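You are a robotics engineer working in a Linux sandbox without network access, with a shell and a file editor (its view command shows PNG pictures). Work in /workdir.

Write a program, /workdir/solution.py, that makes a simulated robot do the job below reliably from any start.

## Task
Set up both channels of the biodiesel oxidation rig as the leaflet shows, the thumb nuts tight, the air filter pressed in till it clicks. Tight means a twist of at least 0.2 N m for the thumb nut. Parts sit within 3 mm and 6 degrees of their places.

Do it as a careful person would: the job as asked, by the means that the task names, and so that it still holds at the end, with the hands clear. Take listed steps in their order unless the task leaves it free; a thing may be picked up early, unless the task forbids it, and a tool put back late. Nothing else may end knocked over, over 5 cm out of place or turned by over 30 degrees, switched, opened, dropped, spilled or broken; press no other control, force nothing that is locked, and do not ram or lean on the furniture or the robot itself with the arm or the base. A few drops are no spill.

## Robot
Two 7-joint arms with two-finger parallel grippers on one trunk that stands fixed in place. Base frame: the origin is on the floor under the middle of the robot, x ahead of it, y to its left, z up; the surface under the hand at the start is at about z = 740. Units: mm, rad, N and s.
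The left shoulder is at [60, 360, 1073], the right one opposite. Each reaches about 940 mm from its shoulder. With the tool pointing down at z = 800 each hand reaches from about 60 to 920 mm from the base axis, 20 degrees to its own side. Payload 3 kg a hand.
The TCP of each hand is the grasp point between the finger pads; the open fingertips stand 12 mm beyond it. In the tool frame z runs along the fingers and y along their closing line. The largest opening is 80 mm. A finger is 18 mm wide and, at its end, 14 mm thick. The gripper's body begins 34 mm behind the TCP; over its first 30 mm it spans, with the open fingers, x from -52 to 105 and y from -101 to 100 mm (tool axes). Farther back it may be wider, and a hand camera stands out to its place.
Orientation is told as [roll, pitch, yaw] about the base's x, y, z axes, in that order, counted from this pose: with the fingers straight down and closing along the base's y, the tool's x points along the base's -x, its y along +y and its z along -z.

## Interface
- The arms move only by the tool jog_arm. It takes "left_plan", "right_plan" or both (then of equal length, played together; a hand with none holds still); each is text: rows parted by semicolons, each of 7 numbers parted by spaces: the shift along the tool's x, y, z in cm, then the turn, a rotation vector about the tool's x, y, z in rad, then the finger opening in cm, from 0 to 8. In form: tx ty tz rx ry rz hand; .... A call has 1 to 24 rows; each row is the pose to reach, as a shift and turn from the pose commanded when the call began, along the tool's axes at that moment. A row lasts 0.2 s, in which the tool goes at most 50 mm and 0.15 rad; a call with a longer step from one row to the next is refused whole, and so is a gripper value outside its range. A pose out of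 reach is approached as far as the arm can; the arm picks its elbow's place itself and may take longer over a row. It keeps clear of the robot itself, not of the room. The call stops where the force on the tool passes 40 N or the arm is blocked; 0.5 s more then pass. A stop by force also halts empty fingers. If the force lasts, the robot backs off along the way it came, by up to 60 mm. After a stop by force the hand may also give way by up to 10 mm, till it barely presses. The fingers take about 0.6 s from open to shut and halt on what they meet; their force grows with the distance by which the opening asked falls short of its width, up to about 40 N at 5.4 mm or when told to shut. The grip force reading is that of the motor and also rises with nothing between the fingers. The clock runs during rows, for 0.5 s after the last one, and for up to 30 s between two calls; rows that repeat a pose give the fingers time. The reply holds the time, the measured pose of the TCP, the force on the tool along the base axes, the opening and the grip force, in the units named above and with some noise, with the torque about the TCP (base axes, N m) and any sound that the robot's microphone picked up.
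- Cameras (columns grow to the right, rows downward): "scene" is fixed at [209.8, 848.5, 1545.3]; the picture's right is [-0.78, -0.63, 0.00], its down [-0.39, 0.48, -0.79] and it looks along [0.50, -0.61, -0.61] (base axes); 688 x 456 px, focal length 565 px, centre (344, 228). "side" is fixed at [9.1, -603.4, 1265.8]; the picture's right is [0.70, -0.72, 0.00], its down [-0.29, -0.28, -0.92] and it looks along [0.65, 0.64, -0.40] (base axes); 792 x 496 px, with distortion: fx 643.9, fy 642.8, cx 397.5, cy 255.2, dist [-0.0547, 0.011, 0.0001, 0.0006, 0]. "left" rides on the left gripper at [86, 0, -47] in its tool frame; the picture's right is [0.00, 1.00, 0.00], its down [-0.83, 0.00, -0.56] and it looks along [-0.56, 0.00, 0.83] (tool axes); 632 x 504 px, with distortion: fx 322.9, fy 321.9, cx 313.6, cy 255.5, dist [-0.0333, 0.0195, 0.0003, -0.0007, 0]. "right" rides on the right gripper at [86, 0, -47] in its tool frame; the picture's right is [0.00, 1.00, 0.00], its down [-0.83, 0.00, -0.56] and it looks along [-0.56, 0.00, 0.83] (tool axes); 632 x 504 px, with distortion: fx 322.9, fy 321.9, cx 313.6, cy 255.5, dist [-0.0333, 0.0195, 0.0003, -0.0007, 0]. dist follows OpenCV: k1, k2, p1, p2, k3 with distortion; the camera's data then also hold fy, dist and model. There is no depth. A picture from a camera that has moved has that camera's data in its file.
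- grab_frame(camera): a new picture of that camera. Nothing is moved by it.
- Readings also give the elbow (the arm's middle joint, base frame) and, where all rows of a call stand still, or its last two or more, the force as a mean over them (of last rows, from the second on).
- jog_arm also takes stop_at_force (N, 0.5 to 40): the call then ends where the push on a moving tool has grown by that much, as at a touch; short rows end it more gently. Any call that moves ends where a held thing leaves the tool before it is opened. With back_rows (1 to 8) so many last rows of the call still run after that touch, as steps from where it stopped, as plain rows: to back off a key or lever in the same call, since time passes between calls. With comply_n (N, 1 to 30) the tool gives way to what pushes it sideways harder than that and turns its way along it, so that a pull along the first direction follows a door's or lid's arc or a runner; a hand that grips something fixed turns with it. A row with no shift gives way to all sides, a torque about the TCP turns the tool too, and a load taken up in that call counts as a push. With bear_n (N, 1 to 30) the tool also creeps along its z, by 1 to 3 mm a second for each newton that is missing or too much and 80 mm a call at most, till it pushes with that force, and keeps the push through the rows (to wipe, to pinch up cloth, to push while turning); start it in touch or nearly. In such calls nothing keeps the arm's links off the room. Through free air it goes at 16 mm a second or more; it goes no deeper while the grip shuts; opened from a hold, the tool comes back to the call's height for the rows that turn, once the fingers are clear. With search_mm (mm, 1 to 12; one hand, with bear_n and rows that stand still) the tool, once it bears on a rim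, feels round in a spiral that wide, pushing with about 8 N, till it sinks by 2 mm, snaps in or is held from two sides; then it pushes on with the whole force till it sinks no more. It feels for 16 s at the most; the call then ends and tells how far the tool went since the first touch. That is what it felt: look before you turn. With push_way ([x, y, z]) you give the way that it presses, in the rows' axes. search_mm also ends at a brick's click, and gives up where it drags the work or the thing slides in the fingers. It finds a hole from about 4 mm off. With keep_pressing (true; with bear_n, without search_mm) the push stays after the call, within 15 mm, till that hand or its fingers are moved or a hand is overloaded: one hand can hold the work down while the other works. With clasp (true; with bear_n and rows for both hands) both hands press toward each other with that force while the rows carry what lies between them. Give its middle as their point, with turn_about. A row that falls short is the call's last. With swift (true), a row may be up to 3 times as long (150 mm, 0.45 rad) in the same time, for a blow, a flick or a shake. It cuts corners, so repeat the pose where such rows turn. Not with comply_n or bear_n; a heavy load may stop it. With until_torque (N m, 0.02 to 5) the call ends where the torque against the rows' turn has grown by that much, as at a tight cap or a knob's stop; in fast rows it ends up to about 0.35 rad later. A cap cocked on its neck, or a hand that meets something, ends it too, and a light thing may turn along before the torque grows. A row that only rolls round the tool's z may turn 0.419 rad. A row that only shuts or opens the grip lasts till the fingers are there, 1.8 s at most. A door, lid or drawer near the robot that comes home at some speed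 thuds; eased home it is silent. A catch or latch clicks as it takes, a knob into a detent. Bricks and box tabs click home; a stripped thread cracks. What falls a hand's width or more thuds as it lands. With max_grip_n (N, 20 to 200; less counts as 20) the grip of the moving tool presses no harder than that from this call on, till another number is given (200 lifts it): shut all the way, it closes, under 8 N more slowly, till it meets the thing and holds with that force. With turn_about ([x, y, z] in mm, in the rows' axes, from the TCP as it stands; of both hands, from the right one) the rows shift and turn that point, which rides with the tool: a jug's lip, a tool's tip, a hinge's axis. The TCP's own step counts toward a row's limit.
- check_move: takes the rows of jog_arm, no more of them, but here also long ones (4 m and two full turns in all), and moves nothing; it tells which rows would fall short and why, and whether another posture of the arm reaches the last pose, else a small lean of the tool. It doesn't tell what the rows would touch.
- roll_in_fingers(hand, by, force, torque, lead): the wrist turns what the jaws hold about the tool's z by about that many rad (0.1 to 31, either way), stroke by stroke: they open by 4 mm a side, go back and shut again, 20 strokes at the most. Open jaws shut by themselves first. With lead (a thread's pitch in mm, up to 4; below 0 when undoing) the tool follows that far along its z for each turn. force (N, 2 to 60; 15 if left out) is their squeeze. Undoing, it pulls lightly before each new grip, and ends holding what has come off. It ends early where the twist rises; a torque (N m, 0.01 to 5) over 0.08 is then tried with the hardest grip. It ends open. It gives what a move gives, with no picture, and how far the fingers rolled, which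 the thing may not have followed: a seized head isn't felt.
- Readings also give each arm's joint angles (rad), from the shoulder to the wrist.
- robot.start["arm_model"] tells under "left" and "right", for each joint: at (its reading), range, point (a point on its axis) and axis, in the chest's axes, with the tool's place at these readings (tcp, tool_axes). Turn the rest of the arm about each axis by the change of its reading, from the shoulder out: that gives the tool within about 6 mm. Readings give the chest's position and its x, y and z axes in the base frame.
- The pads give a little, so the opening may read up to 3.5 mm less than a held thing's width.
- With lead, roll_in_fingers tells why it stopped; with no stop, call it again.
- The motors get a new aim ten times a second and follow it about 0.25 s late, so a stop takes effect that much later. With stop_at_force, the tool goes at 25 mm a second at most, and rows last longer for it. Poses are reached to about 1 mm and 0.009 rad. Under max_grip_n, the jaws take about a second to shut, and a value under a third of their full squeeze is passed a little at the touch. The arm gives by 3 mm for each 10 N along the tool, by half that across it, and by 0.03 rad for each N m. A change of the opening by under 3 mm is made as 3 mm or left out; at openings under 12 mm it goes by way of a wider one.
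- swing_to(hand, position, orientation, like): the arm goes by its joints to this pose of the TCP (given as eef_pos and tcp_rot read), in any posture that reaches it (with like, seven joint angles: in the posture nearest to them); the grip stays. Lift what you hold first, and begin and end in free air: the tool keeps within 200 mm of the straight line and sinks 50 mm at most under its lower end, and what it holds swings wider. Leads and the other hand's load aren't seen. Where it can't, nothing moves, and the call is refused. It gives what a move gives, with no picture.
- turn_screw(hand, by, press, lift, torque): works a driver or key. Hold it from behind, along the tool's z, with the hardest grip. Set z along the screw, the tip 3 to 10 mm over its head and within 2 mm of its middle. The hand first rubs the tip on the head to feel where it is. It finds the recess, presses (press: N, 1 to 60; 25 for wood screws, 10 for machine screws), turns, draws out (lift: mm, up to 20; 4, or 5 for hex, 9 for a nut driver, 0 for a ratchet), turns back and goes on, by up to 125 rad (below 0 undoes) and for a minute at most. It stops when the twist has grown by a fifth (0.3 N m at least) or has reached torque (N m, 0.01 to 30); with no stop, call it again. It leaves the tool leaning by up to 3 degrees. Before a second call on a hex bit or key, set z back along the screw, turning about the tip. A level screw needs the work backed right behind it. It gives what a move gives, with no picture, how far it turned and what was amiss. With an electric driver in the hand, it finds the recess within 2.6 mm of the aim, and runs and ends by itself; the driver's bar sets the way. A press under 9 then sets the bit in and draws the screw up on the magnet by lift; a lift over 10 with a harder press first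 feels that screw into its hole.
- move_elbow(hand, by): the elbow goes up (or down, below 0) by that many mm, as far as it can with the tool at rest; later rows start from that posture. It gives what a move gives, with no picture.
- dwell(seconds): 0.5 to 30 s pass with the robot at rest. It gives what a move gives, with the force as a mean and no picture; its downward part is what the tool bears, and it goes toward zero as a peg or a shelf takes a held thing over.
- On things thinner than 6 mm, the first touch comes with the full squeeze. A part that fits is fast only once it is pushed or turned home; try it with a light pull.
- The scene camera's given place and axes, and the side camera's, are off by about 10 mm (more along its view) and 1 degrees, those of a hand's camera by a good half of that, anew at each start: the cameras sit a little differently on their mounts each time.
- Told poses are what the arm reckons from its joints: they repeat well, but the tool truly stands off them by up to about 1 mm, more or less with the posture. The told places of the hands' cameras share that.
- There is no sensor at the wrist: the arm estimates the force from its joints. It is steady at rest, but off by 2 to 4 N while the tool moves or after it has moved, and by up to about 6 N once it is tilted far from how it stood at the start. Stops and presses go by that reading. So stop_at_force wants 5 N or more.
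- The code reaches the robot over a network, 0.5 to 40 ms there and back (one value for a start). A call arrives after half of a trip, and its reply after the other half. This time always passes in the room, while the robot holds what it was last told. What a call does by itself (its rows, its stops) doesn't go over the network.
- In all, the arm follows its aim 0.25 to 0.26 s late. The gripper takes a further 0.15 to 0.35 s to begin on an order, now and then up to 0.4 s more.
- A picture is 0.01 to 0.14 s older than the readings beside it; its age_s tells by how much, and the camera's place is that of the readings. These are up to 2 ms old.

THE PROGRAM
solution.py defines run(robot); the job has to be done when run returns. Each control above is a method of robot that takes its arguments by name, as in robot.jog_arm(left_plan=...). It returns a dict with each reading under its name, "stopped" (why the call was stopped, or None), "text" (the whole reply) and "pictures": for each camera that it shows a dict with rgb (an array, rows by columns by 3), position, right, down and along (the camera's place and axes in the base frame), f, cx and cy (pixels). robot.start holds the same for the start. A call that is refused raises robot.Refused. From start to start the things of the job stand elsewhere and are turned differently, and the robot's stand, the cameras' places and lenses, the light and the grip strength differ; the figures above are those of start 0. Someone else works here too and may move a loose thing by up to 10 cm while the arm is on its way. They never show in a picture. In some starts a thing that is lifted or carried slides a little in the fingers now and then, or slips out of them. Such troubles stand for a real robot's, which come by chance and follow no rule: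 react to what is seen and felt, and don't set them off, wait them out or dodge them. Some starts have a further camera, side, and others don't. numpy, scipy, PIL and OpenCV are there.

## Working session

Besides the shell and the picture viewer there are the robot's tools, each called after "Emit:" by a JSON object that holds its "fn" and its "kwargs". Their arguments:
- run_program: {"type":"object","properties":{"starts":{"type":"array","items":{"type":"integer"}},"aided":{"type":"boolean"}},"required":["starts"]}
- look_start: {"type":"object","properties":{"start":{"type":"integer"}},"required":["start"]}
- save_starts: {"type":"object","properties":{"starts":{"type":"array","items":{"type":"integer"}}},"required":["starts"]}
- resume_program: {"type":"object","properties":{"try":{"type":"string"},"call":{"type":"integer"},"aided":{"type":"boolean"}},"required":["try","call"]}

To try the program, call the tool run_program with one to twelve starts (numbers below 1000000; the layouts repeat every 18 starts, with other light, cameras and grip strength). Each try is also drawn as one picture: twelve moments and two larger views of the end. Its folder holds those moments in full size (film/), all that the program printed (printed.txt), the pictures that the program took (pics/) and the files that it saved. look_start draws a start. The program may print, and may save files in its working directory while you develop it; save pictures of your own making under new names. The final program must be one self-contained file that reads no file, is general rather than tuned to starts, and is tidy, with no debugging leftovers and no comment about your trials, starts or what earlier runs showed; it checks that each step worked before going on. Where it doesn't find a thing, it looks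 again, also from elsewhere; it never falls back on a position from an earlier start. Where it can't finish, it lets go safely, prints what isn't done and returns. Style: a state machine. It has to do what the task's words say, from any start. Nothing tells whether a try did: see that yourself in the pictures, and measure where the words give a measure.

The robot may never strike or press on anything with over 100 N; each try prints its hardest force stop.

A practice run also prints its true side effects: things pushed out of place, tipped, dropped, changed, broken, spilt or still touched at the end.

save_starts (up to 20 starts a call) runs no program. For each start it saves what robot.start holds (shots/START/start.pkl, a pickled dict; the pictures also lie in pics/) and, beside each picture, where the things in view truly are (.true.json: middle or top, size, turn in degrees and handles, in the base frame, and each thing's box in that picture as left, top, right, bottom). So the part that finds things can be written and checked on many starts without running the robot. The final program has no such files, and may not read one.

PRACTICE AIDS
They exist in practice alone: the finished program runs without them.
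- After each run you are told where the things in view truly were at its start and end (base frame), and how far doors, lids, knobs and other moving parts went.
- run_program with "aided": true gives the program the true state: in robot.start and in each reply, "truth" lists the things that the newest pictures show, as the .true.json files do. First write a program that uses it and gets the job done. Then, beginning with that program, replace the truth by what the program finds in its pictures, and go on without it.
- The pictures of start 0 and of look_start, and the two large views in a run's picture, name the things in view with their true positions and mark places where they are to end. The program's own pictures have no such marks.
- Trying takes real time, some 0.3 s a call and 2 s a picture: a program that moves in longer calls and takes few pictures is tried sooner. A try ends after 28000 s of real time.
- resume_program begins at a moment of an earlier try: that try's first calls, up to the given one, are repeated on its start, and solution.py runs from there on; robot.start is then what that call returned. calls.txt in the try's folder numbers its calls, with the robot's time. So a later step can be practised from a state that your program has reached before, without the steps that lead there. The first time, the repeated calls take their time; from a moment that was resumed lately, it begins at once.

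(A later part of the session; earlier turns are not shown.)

```bash
cd /workdir && wc src/*.py && cat build.py
```

```text
  435  2687 20195 src/a_vision.py
  188  1096  7792 src/b_shapes.py
  149   927  7385 src/c_finding.py
  207  1018  8496 src/d_arm.py
  246  1831 12432 src/e_planning.py
  687  3993 35032 src/f_job.py
 1912 11552 91332 total
#!/usr/bin/env python3
"""build.py [--stop kind,side] [--resume RUN CALL [STATE]] [--extra file]"""
import sys, glob, pickle, base64
a=sys.argv[1:]; stop=None; res=None; extra=''
if '--stop' in a: k,s=a[a.index('--stop')+1].split(','); stop=(k,int(s))
if '--resume' in a:
    i=a.index('--resume'); run,call=a[i+1],int(a[i+2]); want=a[i+3] if len(a)>i+3 and not a[i+3].startswith('--') else None
    f=open(f'runs/{run}/states.pkl','rb')
    while True:
        n,state,blob=pickle.load(f)
        if n==call and want in (None,state): res=(n,state,base64.b64encode(blob).decode()); print('resume at',n,state); break
if '--extra' in a: extra=open(a[a.index('--extra')+1]).read()
src=''.join(open(f).read() for f in sorted(glob.glob('src/[a-f]_*.py')))
src+=open('dev/rec.py').read()+'\nDEV_STOP=%r\nDEV_RESUME=%r\n'%(stop,res)+open('dev/main.py').read()+extra
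compile(src,'solution.py','exec'); open('solution.py','w').write(src)
```

```bash
cd /workdir && cat src/a_vision.py src/b_shapes.py
```

```text
import sys  # dev
from dataclasses import dataclass
from functools import cached_property
from itertools import islice, product

import cv2
import numpy as np
from numpy.linalg import inv
from scipy.optimize import least_squares
from scipy.spatial.transform import Rotation

UP = np.array([0.0, 0.0, 1.0])

# Hue (degrees), its tolerance, and the least and most saturation.
COLOURS = {"red": (0, 12, 0.25, 1.01), "orange": (21, 9, 0.35, 1.01), "yellow": (40, 10, 0.35, 1.01),
           "green": (139, 14, 0.24, 1.01), "glass": (162, 24, 0.045, 0.3), "sky": (202, 10, 0.2, 1.01),
           "blue": (221, 10, 0.33, 1.01)}


# ---------------------------------------------------------------- poses (4 x 4, mm)

def pose(x=0.0, y=0.0, z=0.0, yaw=0.0):
    c, s = np.cos(yaw), np.sin(yaw)
    return np.array([[c, -s, 0, x], [s, c, 0, y], [0, 0, 1, z], [0, 0, 0, 1.0]])


def twist(v):
    """The pose made of a shift and a rotation vector."""
    T = np.eye(4)
    T[:3, 3] = v[:3]
    T[:3, :3] = cv2.Rodrigues(np.array(v[3:], float))[0]
    return T


def untwist(T):
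    return np.r_[T[:3, 3], Rotation.from_matrix(T[:3, :3]).as_rotvec()]


def turn(x=0.0, y=0.0, z=0.0):
    return twist([0, 0, 0, x, y, z])


def apply(T, points):
    return np.asarray(points, float) @ T[:3, :3].T + T[:3, 3]


def unit(v):
    return v / (np.linalg.norm(v, axis=-1, keepdims=True) + 1e-12)


def yaw_of(T):
    return float(np.arctan2(T[1, 0], T[0, 0]))


def lean_of(T):
    return float(np.arccos(np.clip(T[2, 2], -1, 1)))


def wrap(a):
    return (a + np.pi) % (2 * np.pi) - np.pi


# ---------------------------------------------------------------- shapes

class Shape:
    """A rigid thing as a camera sees it: sampled edges, and the solids that hide edges.

    An edge's sign is +1 where its outer side is the brighter one, -1 where it is the
    darker one and 0 where either may be.
    """

    def __init__(self, clear=False):
        self.clear = clear
        self.edges = []
        self.cylinders = []
        self.boxes = []
        self.colour, self.spots, self.depth = None, np.zeros((0, 3)), 0.0

    def paint(self, colour, spots, depth=0.0):
        """Name the shape's colour, and points at which it shows from all sides; a band lies so deep round them."""
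        self.colour, self.spots, self.depth = colour, np.array(spots, float), depth

    def add(self, other, T):
        """Take in another shape, set upright at a multiple of a quarter turn."""
        s = other.samples
        self.edges.append((np.c_[apply(T, s[:, :3]), s[:, 3:6] @ T[:3, :3].T, s[:, 6:9] @ T[:3, :3].T, s[:, 9:]], ""))
        for x, y, z0, z1, r in () if other.clear else other.cylinders:
            self.cylinders.append((*apply(T, (x, y, z0)), z1 + T[2, 3], r))
        for box in other.boxes:
            self.boxes.append(np.sort(apply(T, box.reshape(2, 3)), axis=0).ravel())

    def edge(self, points, along, outward, sign=0, radius=0.0, tag=""):
        n = len(points)
        self.edges.append((np.c_[points, np.broadcast_to(along, (n, 3)), np.broadcast_to(outward, (n, 3)),
                                 np.full(n, radius), np.full(n, sign)], tag))

    def circle(self, x, y, z, r, sign=0, start=0.0, end=2 * np.pi, tag=""):
        n = int(np.clip((end - start) * r / 2.0, 4 + 2 * (end - start), 48))
        a = start + (np.arange(n) + 0.5) / n * (end - start)
        out = np.c_[np.cos(a), np.sin(a), np.zeros(n)]
        self.edge(r * out + (x, y, z), np.cross(UP, out), out, sign, tag=tag)

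    def line(self, a, b, outward=(0, 0, 0), sign=0, radius=0.0, tag=""):
        a, b = np.array(a, float), np.array(b, float)
        n = int(np.clip(np.linalg.norm(b - a) / 2.0, 3, 22))
        self.edge(a + np.outer((np.arange(n) + 0.5) / n, b - a), unit(b - a), outward, sign, radius, tag)

    def rod(self, a, b, r, sign=0, tag=""):
        """The two outlines of a round bar."""
        self.line(a, b, sign=sign, radius=r, tag=tag)
        self.line(a, b, sign=sign, radius=-r, tag=tag)

    def cylinder(self, x, y, z0, z1, r, ends=(True, True), sign=0, tag=""):
        margin = min(1.5, (z1 - z0) / 4)
        self.rod((x, y, z0 + margin), (x, y, z1 - margin), r, sign, tag)
        for z, seen in zip((z0, z1), ends):
            if seen:
                self.circle(x, y, z, r, tag=tag)
        self.cylinders.append((x, y, z0, z1, r))

    def box(self, lo, hi, inset=2.0, foot=True, tag=""):
        lo, hi = np.array(lo, float), np.array(hi, float)
        for axis in range(3):
            u, v = (axis + 1) % 3, (axis + 2) % 3
            for cu in (lo, hi):
                for cv in (lo, hi):
                    a, b = np.zeros(3), np.zeros(3)
                    a[u] = b[u] = cu[u]
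                    a[v] = b[v] = cv[v]
                    a[axis], b[axis] = lo[axis] + inset, hi[axis] - inset
                    if foot or max(a[2], b[2]) > lo[2]:
                        self.line(a, b, tag=tag)
        self.boxes.append(np.r_[lo, hi])

    def done(self):
        self.samples = np.vstack([e for e, _ in self.edges]) if self.edges else np.zeros((0, 11))
        self.group = np.repeat(np.arange(len(self.edges)), [len(e) for e, _ in self.edges])
        self.tags = np.array([tag for _, tag in self.edges], str)[self.group]
        self.cylinders = np.array(self.cylinders, float).reshape(-1, 5)
        self.boxes = np.array(self.boxes, float).reshape(-1, 6)
        x, y, z0, z1, r = self.cylinders.T
        corners = np.vstack([self.samples[:, :3], self.boxes.reshape(-1, 3), np.c_[x - r, y - r, z0], np.c_[x + r, y + r, z1]])
        self.lo, self.hi = corners.min(0), corners.max(0)
        self.bounds = np.r_[self.lo, self.hi][None]
        self.girth = min(self.hi[:2] - self.lo[:2]) / 2
        self.middle, self.radius = (self.lo + self.hi) / 2, np.linalg.norm(self.hi - self.lo) / 2
        return self

    @cached_property
    def skin(self):
        """Points a few mm apart on the solids' surfaces."""
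        def marks(a, b, step=5.0):
            return np.linspace(a, b, int(np.ceil((b - a) / step)) + 1)

        points = []
        for box in self.boxes:
            p = np.stack(np.meshgrid(*map(marks, box[:3], box[3:])), -1).reshape(-1, 3)
            points.append(p[((p == box[:3]) | (p == box[3:])).any(1)])
        for x, y, z0, z1, r in self.cylinders:
            for radius, z in [(r, z) for z in marks(z0, z1, 8)] + [(q, z1) for q in marks(0, r, 7)[:-1]]:
                a = marks(0, 2 * np.pi, 3.5 / max(radius, 2))[1:]
                points.append(np.c_[x + radius * np.cos(a), y + radius * np.sin(a), np.full(len(a), z)])
        return np.vstack(points)

    def outline(self, eye):
        """Edge points, their directions and their outer sides, seen from eye."""
        s = self.samples
        side = unit(np.cross(s[:, 3:6], s[:, :3] - eye))
        radius = s[:, 9:10]
        outward = np.where(radius != 0, side * np.sign(radius), s[:, 6:9])
        return s[:, :3] + side * radius, s[:, 3:6], outward

    def contains(self, points):
        x, y, z0, z1, r = self.cylinders.T[:, :, None]
        in_cylinders = (np.hypot(points[:, 0] - x, points[:, 1] - y) < r) & (points[:, 2] > z0) & (points[:, 2] < z1)
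        in_boxes = ((points > self.boxes[:, None, :3]) & (points < self.boxes[:, None, 3:])).all(-1)
        return in_cylinders.any(0) | in_boxes.any(0)

    def hides(self, points, eye, grow):
        """Which points this shape, grown by so much, hides from eye."""
        d = eye - points
        d = np.where(np.abs(d) < 1e-9, 1e-9, d)

        def crossed(lo, hi):
            t0, t1 = (lo - grow - points) / d, (hi + grow - points) / d
            near, far = np.minimum(t0, t1).max(-1), np.maximum(t0, t1).min(-1)
            return (near < far) & (far > 0) & (near < 1)

        hidden = crossed(self.lo, self.hi)
        if not hidden.any():
            return hidden
        points, d = points[hidden], d[hidden]
        x, y, z0, z1, r = self.cylinders.T[:, :, None]
        px, py = points[:, 0] - x, points[:, 1] - y
        a = d[:, 0] ** 2 + d[:, 1] ** 2
        b = px * d[:, 0] + py * d[:, 1]
        disc = b * b - a * (px * px + py * py - (r + grow) ** 2)
        root = np.sqrt(np.maximum(disc, 0))
        t0, t1 = (z0 - grow - points[:, 2]) / d[:, 2], (z1 + grow - points[:, 2]) / d[:, 2]
        near = np.maximum((-b - root) / a, np.minimum(t0, t1))
        far = np.minimum((-b + root) / a, np.maximum(t0, t1))
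        hidden[hidden] = (((disc > 0) & (near < far) & (far > 0) & (near < 1)).any(0)
                          | crossed(self.boxes[:, None, :3], self.boxes[:, None, 3:]).any(0))
        return hidden


class Body:
    """A shape at a pose."""

    def __init__(self, shape, T):
        self.shape, self.T = shape, T

    @property
    def middle(self):
        return self.T[:3, :3] @ self.shape.middle + self.T[:3, 3]


def finger_shape(gap):
    """The gripper in its tool frame, as far as it hides things."""
    s = Shape()
    for side in (-1, 1):
        for x, y0, y1, z0, z1 in ((10, -1, 16, -9, 13), (11, 4, 22, -20, -5), (12, 2, 28, -40, -16)):
            ys = sorted((side * (gap / 2 + y0), side * (gap / 2 + y1)))
            s.boxes.append((-x, ys[0], z0, x, ys[1], z1))
    s.boxes.append((-20, -101, -100, 20, 101, -34))
    return s.done()


# ---------------------------------------------------------------- pictures

class View:
    """A picture, with the pose that its camera had and the hand as it stood in the camera's frame."""

    def __init__(self, picture, T, hand):
        self.T, self.hand = T, hand
        self.rgb = np.asarray(picture["rgb"])
        self.image = cv2.GaussianBlur(self.rgb.astype(np.float32), (0, 0), 0.6)
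        self.f = np.array([picture["f"], picture.get("fy", picture["f"])], float)
        self.c = np.array([picture["cx"], picture["cy"]], float)
        self.dist = np.array(picture.get("dist", np.zeros(5)), float)
        self.size = np.array(self.rgb.shape[1::-1])
        self.fields, self.masks = {}, {}

    @property
    def eye(self):
        return self.T[:3, 3]

    def lens(self, q):
        """Pixels of points that are given in the camera's frame."""
        z = np.maximum(q[..., 2], 1.0)
        x, y = np.clip(q[..., 0] / z, -2, 2), np.clip(q[..., 1] / z, -2, 2)
        k1, k2, p1, p2, k3 = self.dist
        r = x * x + y * y
        s = 1 + r * (k1 + r * (k2 + r * k3))
        return np.stack([x * s + 2 * p1 * x * y + p2 * (r + 2 * x * x),
                         y * s + p1 * (r + 2 * y * y) + 2 * p2 * x * y], -1) * self.f + self.c

    def project(self, points):
        return self.lens(apply(inv(self.T), points))

    def rays(self, pixels):
        K = np.array([[self.f[0], 0, self.c[0]], [0, self.f[1], self.c[1]], [0, 0, 1]])
        xy = cv2.undistortPoints(np.array(pixels, float).reshape(-1, 1, 2), K, self.dist).reshape(-1, 2)
        return unit(np.c_[xy, np.ones(len(xy))] @ self.T[:3, :3].T)

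    def on_level(self, pixels, z):
        d = self.rays(pixels)
        return self.eye + d * ((z - self.eye[2]) / np.minimum(d[:, 2], -1e-3))[:, None]

    def inside(self, pixels, margin=4):
        return ((pixels > margin) & (pixels < self.size - 1 - margin)).all(-1)

    def sample(self, pixels, image=None):
        image = self.image if image is None else image
        pixels = np.asarray(pixels, np.float32)
        flat = pixels.reshape(-1, 2)
        rows = -(-len(flat) // 512)
        flat = np.resize(flat, (rows, 512, 2))
        out = cv2.remap(image, flat, None, cv2.INTER_LINEAR, borderMode=cv2.BORDER_REPLICATE)
        count = int(np.prod(pixels.shape[:-1]))
        return out.reshape((-1,) + image.shape[2:])[:count].reshape(pixels.shape[:-1] + image.shape[2:])

    def sees(self, points, scene, own=None, through_glass=True):
        """Which points lie in the picture with nothing of the scene in front of them."""
        seen = self.inside(self.project(points)) & ((points - self.eye) @ self.T[:3, 2] > 15)
        if not seen.any():
            return seen
        hand = Body(self.hand.shape, self.T @ self.hand.T)
        screens = [(hand, 0.7)] + [(b, -0.35) for b in scene if b is not own] + ([(own, -0.25)] if own else [])
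        middles = np.array([body.middle for body, _ in screens]) - self.eye
        along = np.maximum(unit(points[seen] - self.eye) @ middles.T, 0).max(0)
        misses = np.sqrt(np.maximum((middles ** 2).sum(1) - along ** 2, 0))
        for (body, grow), miss in zip(screens, misses):
            if miss < body.shape.radius and not (body.shape.clear and through_glass) and seen.any():
                back = inv(body.T)
                seen[seen] = ~body.shape.hides(apply(back, points[seen]), apply(back, self.eye), grow)
        return seen

    def edges_of(self, body, scene):
        """The body's visible edge samples: numbers, points (its own frame), pixels, normals."""
        points, along, outward = body.shape.outline(apply(inv(body.T), self.eye))
        index = np.flatnonzero(self.sees(apply(body.T, points), scene, body))
        points, along, outward = points[index], along[index], outward[index]
        M = inv(self.T) @ body.T
        pixels = self.lens(apply(M, points))
        step = self.lens(apply(M, points + 0.2 * along)) - pixels
        normals = unit(step)[:, ::-1] * (1, -1)
        side = ((self.lens(apply(M, points + 0.2 * outward)) - pixels) * normals).sum(1)
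        normals[side < 0] *= -1
        scale = 0.2 * self.f[0] / np.maximum(apply(M, points)[:, 2], 1)
        keep = np.linalg.norm(step, axis=1) > 0.25 * scale
        return index[keep], points[keep], pixels[keep], normals[keep]

    def field(self, scale):
        """Edges of about that many pixels' width, as strength times (cos, sin) of twice their direction."""
        if scale not in self.fields:
            image = cv2.GaussianBlur(self.image, (0, 0), 0.75 * scale)
            gx, gy = (cv2.Sobel(image, cv2.CV_32F, *d) * scale / 5 for d in ((1, 0), (0, 1)))
            light = 3 * (image.mean(2) + 20)
            doubled = np.dstack([(gx * gx - gy * gy).sum(2), 2 * (gx * gy).sum(2)]) / light[..., None]
            strength = np.linalg.norm(doubled, axis=2, keepdims=True)
            self.fields[scale] = doubled / (strength + 0.12)
        return self.fields[scale]

    def mask(self, colour):
        """Where the picture has this colour, once the grey of the room is made neutral."""
        if not self.masks:
            image = cv2.GaussianBlur(self.image, (0, 0), 0.9)
            pixels, cast = image[::4, ::4].reshape(-1, 3), np.ones(3)
            for tolerance in (0.3, 0.1, 0.06):
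                q = pixels / cast
                grey = pixels[(np.ptp(q, axis=1) < tolerance * q.max(1)) & (q.max(1) > 50) & (q.max(1) < 235)]
                if len(grey):
                    cast = np.median(grey / grey.mean(1, keepdims=True), axis=0)
            hue, sat, value = cv2.split(cv2.cvtColor((image / cast).astype(np.float32), cv2.COLOR_RGB2HSV))
            for name, (middle, width, least, most) in COLOURS.items():
                near = np.abs((hue - middle + 180) % 360 - 180) < width
                self.masks[name] = near & (sat > least) & (sat < most) & (value > 25)
            around = cv2.resize(cv2.medianBlur(value[::4, ::4].clip(0, 255).astype(np.uint8), 51), tuple(self.size))
            self.masks["black"] = (value < 0.78 * around) & (sat * value < 22)
        return self.masks[colour].astype(np.float32)

    def contrast(self, pixels, normals, signs, offsets):
        """Strength of an edge across each normal, at each of the offsets along it."""
        along = normals[:, None, ::-1] * (1, -1)
        line = pixels[:, None] + normals[:, None] * offsets[None, :, None]
        across = 0.75 * normals[:, None]
        outer = sum(self.sample(line + across + k * along) for k in (-1.2, 0, 1.2)) / 3
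        inner = sum(self.sample(line - across + k * along) for k in (-1.2, 0, 1.2)) / 3
        step = outer - inner
        strength = np.linalg.norm(step, axis=2) / np.sqrt(3 * ((outer + inner).mean(2) / 2 + 20))
        return np.where(step.sum(2) * signs[:, None] < 0, 0.15 * strength, strength)

    def nearest_edges(self, pixels, normals, signs, reach):
        """For each sample the offset of the likeliest edge within reach, and a weight for it."""
        offsets = np.arange(-reach - 0.5, reach + 0.75, 0.5)
        g = self.contrast(pixels, normals, signs, offsets)
        peak = (g[:, 1:-1] >= g[:, :-2]) & (g[:, 1:-1] > g[:, 2:])
        score = np.where(peak, np.sqrt(np.minimum(g[:, 1:-1], 3.0)), 0) * np.exp(-0.5 * (offsets[1:-1] / (0.8 * reach)) ** 2)
        k = score.argmax(1) + 1
        rows = np.arange(len(k))
        a, b, c = g[rows, k - 1], g[rows, k], g[rows, k + 1]
        found = offsets[k] + 0.25 * (a - c) / np.minimum(a - 2 * b + c, -1e-6)
        weight = np.clip((b - 0.22) / 0.6, 0, 1) * (score.max(1) > 0)
        return np.where(weight > 0, found, 0), weight


# ---------------------------------------------------------------- fitting shapes to pictures

class Unknown:
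    """A pose that a fit may change, with the spread (mm, rad) of its first guess on each axis.

    It moves bodies and views. The axes are those of the body's or the camera's own frame,
    or of the frame given in it; a spread of zero holds an axis fixed.
    """

    def __init__(self, movers, spread, frame=None):
        self.movers = list(movers)
        self.spread = np.array(spread, float)
        self.frame = np.eye(4) if frame is None else frame
        self.value = np.zeros(6)

    def change(self, step):
        self.value += step
        D = self.frame @ twist(step) @ inv(self.frame)
        for mover in self.movers:
            mover.T = mover.T @ D


def fit(views, bodies, unknowns, scene, reaches=(6, 4, 2.5, 2, 1.5, 1.5)):
    """Change the unknowns till the bodies' edges lie on the pictures' edges.

    Returns for each body the share of its visible edge samples that met an edge, and their number.
    """
    n = 6 * len(unknowns)
    spread = np.concatenate([u.spread for u in unknowns]) if unknowns else np.zeros(0)
    free = spread > 0
    nudges = [twist(d) for d in np.diag([0.01] * 3 + [1e-4] * 3)]
    for reach in reaches:
        rows, gaps, weights = [], [], []
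        met, seen = np.zeros(len(bodies)), np.zeros(len(bodies))
        for view in views:
            for b, body in enumerate(bodies):
                index, points, pixels, normals = view.edges_of(body, scene)
                if not len(index):
                    continue
                gap, weight = view.nearest_edges(pixels, normals, body.shape.samples[index, 10], reach)
                met[b] += ((np.abs(gap) < 1.1) * np.minimum(3 * weight, 1)).sum()
                seen[b] += len(index)
                M = inv(view.T) @ body.T
                J = np.zeros((len(index), n))
                for k, u in enumerate(unknowns):
                    moves_view = any(m is view for m in u.movers)
                    if moves_view or any(m is body for m in u.movers):
                        for axis in np.flatnonzero(u.spread):
                            D = u.frame @ nudges[axis] @ inv(u.frame)
                            moved = view.lens(apply(inv(D) @ M if moves_view else M @ D, points))
                            J[:, 6 * k + axis] = ((moved - pixels) * normals).sum(1) / (0.01 if axis < 3 else 1e-4)
                rows.append(J[:, free])
                gaps.append(gap)
                weights.append(weight)
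        if not rows or not free.any():
            break
        J, gap, weight = np.vstack(rows), np.concatenate(gaps), np.concatenate(weights)
        value = np.concatenate([u.value for u in unknowns])[free]
        prior = 6.0 / spread[free] ** 2
        step = np.zeros(free.sum())
        for scale in (reach, 0.5 * reach, 0.35 * reach, 0.35 * reach):
            w = weight / (1 + ((gap - J @ step) / scale) ** 2) ** 1.5
            step = np.linalg.solve((J * w[:, None]).T @ J + np.diag(prior), J.T @ (w * gap) - prior * value)
        full = np.zeros(n)
        full[free] = step
        for k, u in enumerate(unknowns):
            u.change(full[6 * k:6 * k + 6])
    return met / np.maximum(seen, 1), seen


# ---------------------------------------------------------------- the rig and its parts
# Sizes in mm. The rig's origin is on the bench between the wells, x to the back, y to channel A.
# A part's origin is on its main axis at its lowest point.

DECK = 55.0
WELL_Y, POST_Y, RING_Y, PORT_X, PORT_Y = 42.0, 77.0, 117.0, 50.0, 35.0
AIR_X, PROBE_X = 50.0, -38.0


def rig_shape():
    s = Shape()
    s.boxes.append((-60, -153, 0, 70, 153, DECK))
    s.line((-60, -72, DECK), (-60, 72, DECK), tag="front")
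    s.line((70, -72, DECK), (70, 72, DECK), (1, 0, 0), 1, tag="back")
    s.circle(AIR_X, 0, DECK, 3.0, 1, tag="air")
    s.circle(PROBE_X, 0, DECK, 2.3, 1, tag="probe")
    for side in (1, -1):
        s.line((-56, side * 76, DECK - 0.6), (66, side * 76, DECK - 0.6), (0, side, 0), 1, tag="seam")
        s.circle(0, side * WELL_Y, DECK, 20.4, 1, tag="well")
        s.circle(0, side * RING_Y, DECK + 7, 25.6, -1, tag="ring")
        s.circle(0, side * RING_Y, DECK + 8, 30, 1, tag="ring")
        s.circle(0, side * RING_Y, DECK, 30, 1, tag="ring")
        s.circle(0, side * RING_Y, DECK, 25.6, -1, tag="ring")
        for a in np.linspace(0, 2 * np.pi, 40, endpoint=False):
            s.cylinders.append((27.8 * np.cos(a), side * RING_Y + 27.8 * np.sin(a), DECK, DECK + 7.5, 2.4))
        s.cylinder(0, side * POST_Y, DECK, 125, 6.5, (False, True), tag="post")
        s.cylinder(0, side * POST_Y, 125, 151.2, 4, (False, False), tag="stud")
        s.circle(0, side * POST_Y, 152.3, 3.1, tag="stud top")
        s.cylinder(PORT_X, side * PORT_Y, DECK, 123.4, 4.9, (False, False), tag="pipe")
        s.cylinder(PORT_X, side * PORT_Y, 123.4, 141.4, 7.4, tag="port")
        s.circle(PORT_X, side * PORT_Y, 140.8, 3.2, 1, tag="port hole")
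    s.paint("black", [(x, y, DECK) for x in (-10, 10) for y in (-WELL_Y, WELL_Y)])
    return s.done()


def sleeve_shape():
    s = Shape()
    s.cylinder(0, 0, 1, 46, 20, (True, False), tag="body")
    s.cylinder(0, 0, 46, 58, 23, tag="flange")
    s.circle(0, 0, 58, 17.5, tag="bore")
    return s.done()


def glass_shape(r, height):
    s = Shape(clear=True)
    s.cylinder(0, 0, 0.4, height - 0.3, r - 0.15, tag="wall")
    s.circle(0, 0, height - 0.3, r - 2, tag="bore")
    s.circle(0, 0, height - 16, r + 0.2, tag="band")
    s.circle(0, 0, height - 13, r + 0.2, tag="band")
    s.paint("glass", [(0, 0, z) for z in np.linspace(0.4, 0.9, 8) * height])
    return s.done()


def plate(s, r, ear, ear_r, z0, z1):
    """A drop-shaped plate whose ear lies on the x axis."""
    a = np.arccos((r - ear_r) / ear)
    for z in (z0, z1):
        s.circle(0, 0, z, r, start=a, end=2 * np.pi - a, tag="round")
        s.circle(ear, 0, z, ear_r, start=-a, end=a, tag="ear")
        s.circle(ear, 0, z, 4.4, tag="ear hole")
        for side in (1, -1):
            n = np.array([np.cos(a), side * np.sin(a), 0])
            s.line(n * r + (0, 0, z), n * ear_r + (ear, 0, z), n, tag="flank")
    for t in np.linspace(0, 1, 9):
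        s.cylinders.append((t * ear, 0, z0, z1, r + t * (ear_r - r)))


def cover_shape():
    s = Shape()
    plate(s, 26.85, 40, 8.85, 7, 15)
    s.circle(-9, 0, 15, 6.3, 1, tag="hole")
    s.cylinder(12, 0, 15, 23, 6.4, tag="boss")
    s.circle(12, 0, 22.6, 3.25, 1, tag="boss hole")
    s.cylinder(0, 0, 0, 7, 21, (True, False), tag="spigot")
    s.circle(-9, 0, 0, 6.3, 1)
    s.circle(12, 0, 0, 3.25, 1)
    s.paint("blue", [(x, y, 15) for x, y in ((-21, 0), (-8, 17), (-8, -17), (10, 16), (10, -16), (28, 6), (28, -6))])
    return s.done()


def head_shape():
    s = Shape()
    plate(s, 18.85, 35, 8.85, 7, 15)
    s.circle(7, 0, 15, 3.35, 1, tag="hole")
    s.circle(-7, 0, 15, 3.35, 1, tag="hole")
    s.cylinder(0, 0, 0, 7, 12, (True, False), tag="spigot")
    s.circle(7, 0, 0, 3.35, 1)
    s.circle(-7, 0, 0, 3.35, 1)
    s.paint("red", [(x, y, 15) for x, y in ((-14, 0), (0, 12), (0, -12), (14, 8), (14, -8), (24, 0))])
    return s.done()


def nut_shape():
    s = Shape()
    s.cylinder(0, 0, 4, 14, 13, tag="knurl")
    s.cylinder(0, 0, 0, 4, 8, (True, False), tag="collar")
    s.circle(0, 0, 14, 4, 1, tag="hole")
    s.circle(0, 0, 0, 4, 1, tag="hole")
    s.paint("black", [(x, y, 11) for x, y in ((7, 0), (-7, 0), (0, 7), (0, -7))])
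    return s.done()


def lance_shape():
    """The long leg on the z axis, the short one 50 mm along x."""
    s = Shape()
    s.cylinder(0, 0, 0, 105, 2.9, (True, False), tag="long leg")
    s.cylinder(50, 0, 93, 105, 2.9, (True, False), tag="short leg")
    for x in (0, 50):
        s.cylinder(x, 0, 105, 111.5, 4.85, tag="collar")
        s.cylinder(x, 0, 111.5, 130, 2.9, (False, False), tag="neck")
    s.box((14, -5.8, 132.6), (36, 5.8, 146.8), tag="block")
    s.boxes += [(-2, -2.9, 130, 13, 2.9, 142), (37, -2.9, 130, 52, 2.9, 142)]
    s.paint("green", [(x, 0, 140) for x in (19, 25, 31)] + [(0, 0, 108), (50, 0, 108)])
    return s.done()


def bridge_shape():
    s = Shape()
    for x in (-28, 28):
        s.cylinder(x, 0, 0, 14, 3, (True, False), tag="leg")
        s.cylinder(x, 0, 14, 20, 4.85, tag="collar")
        s.cylinder(x, 0, 20, 39, 2.8, (False, False), tag="neck")
    s.box((-11.7, -5.8, 41.5), (11.7, 5.8, 55.6), tag="block")
    s.boxes += [(-30, -2.8, 39, -13, 2.8, 51), (13, -2.8, 39, 30, 2.8, 51)]
    s.paint("yellow", [(x, 0, 48.5) for x in (-7, 0, 7)] + [(-28, 0, 17), (28, 0, 17)])
    return s.done()


def electrode_shape():
    s = Shape()
    s.cylinder(0, 0, 0, 58, 5.9, (True, False), tag="shaft")
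    s.cylinder(0, 0, 58, 82.5, 8.9, tag="cap")
    s.circle(0, 0, 84, 7.5, tag="top")
    s.paint("black", [(0, 0, z) for z in (42, 50, 58, 66)])
    return s.done()


def probe_shape():
    s = Shape()
    s.cylinder(0, 0, 0.5, 36, 1.9, (True, False), tag="shaft")
    s.cylinder(0, 0, 36, 64.5, 7, tag="cap")
    s.circle(0, 0, 66, 5.5, tag="top")
    s.paint("orange", [(0, 0, z) for z in (42, 51, 60)])
    return s.done()


def filter_shape():
    s = Shape()
    s.cylinder(0, 0, 1.5, 12, 2.8, (True, False), tag="shaft")
    s.cylinder(0, 0, 12.5, 56, 11, tag="cap")
    s.circle(0, 0, 26, 11, tag="band")
    s.circle(0, 0, 44, 11, tag="band")
    s.circle(0, 0, 58, 9, tag="top")
    s.paint("sky", [(0, 0, z) for z in (29, 33, 37, 41)], 11)
    return s.done()


def rack_shape(depth, width):
    s = Shape()
    s.box((-depth / 2, -width / 2, 0), (depth / 2, width / 2, 42), foot=False, tag="rack")
    return s.done()


SHAPES = {"rig": rig_shape(), "sleeve": sleeve_shape(), "tube": glass_shape(16, 120),
          "cup": glass_shape(25, 70), "cover": cover_shape(), "head": head_shape(), "nut": nut_shape(),
          "lance": lance_shape(), "bridge": bridge_shape(), "electrode": electrode_shape(),
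          "probe": probe_shape(), "filter": filter_shape(),
          "glass rack": rack_shape(76, 204), "electrode rack": rack_shape(80, 210)}

# What each rack holds, and where in its own frame.
SLOTS = {"glass rack": [("lance", pose(-23.5, -83.5, 5) @ turn(y=0.022)), ("lance", pose(-23.5, -41.5, 5) @ turn(y=0.022)),
                        ("tube", pose(-1, 5.5, 6)), ("tube", pose(-1, 65.5, 6))],
         "electrode rack": [("bridge", pose(30, 55, 28, np.pi / 2)), ("bridge", pose(30, -45, 28, np.pi / 2)),
                            ("electrode", pose(-20, 85, 6)), ("electrode", pose(-20, 35, 6)),
                            ("probe", pose(-20, -20, 6)), ("filter", pose(-20, -75, 30))]}


def full_rack(name):
    """A rack with all that it holds, in the colour of its first two parts."""
    s = Shape()
    s.add(SHAPES[name], np.eye(4))
    for kind, slot in SLOTS[name]:
        s.add(SHAPES[kind], slot)
    first = [(SHAPES[kind], slot) for kind, slot in SLOTS[name][:2]]
    s.paint(first[0][0].colour, np.vstack([apply(slot, shape.spots) for shape, slot in first]))
    return s.done()
```

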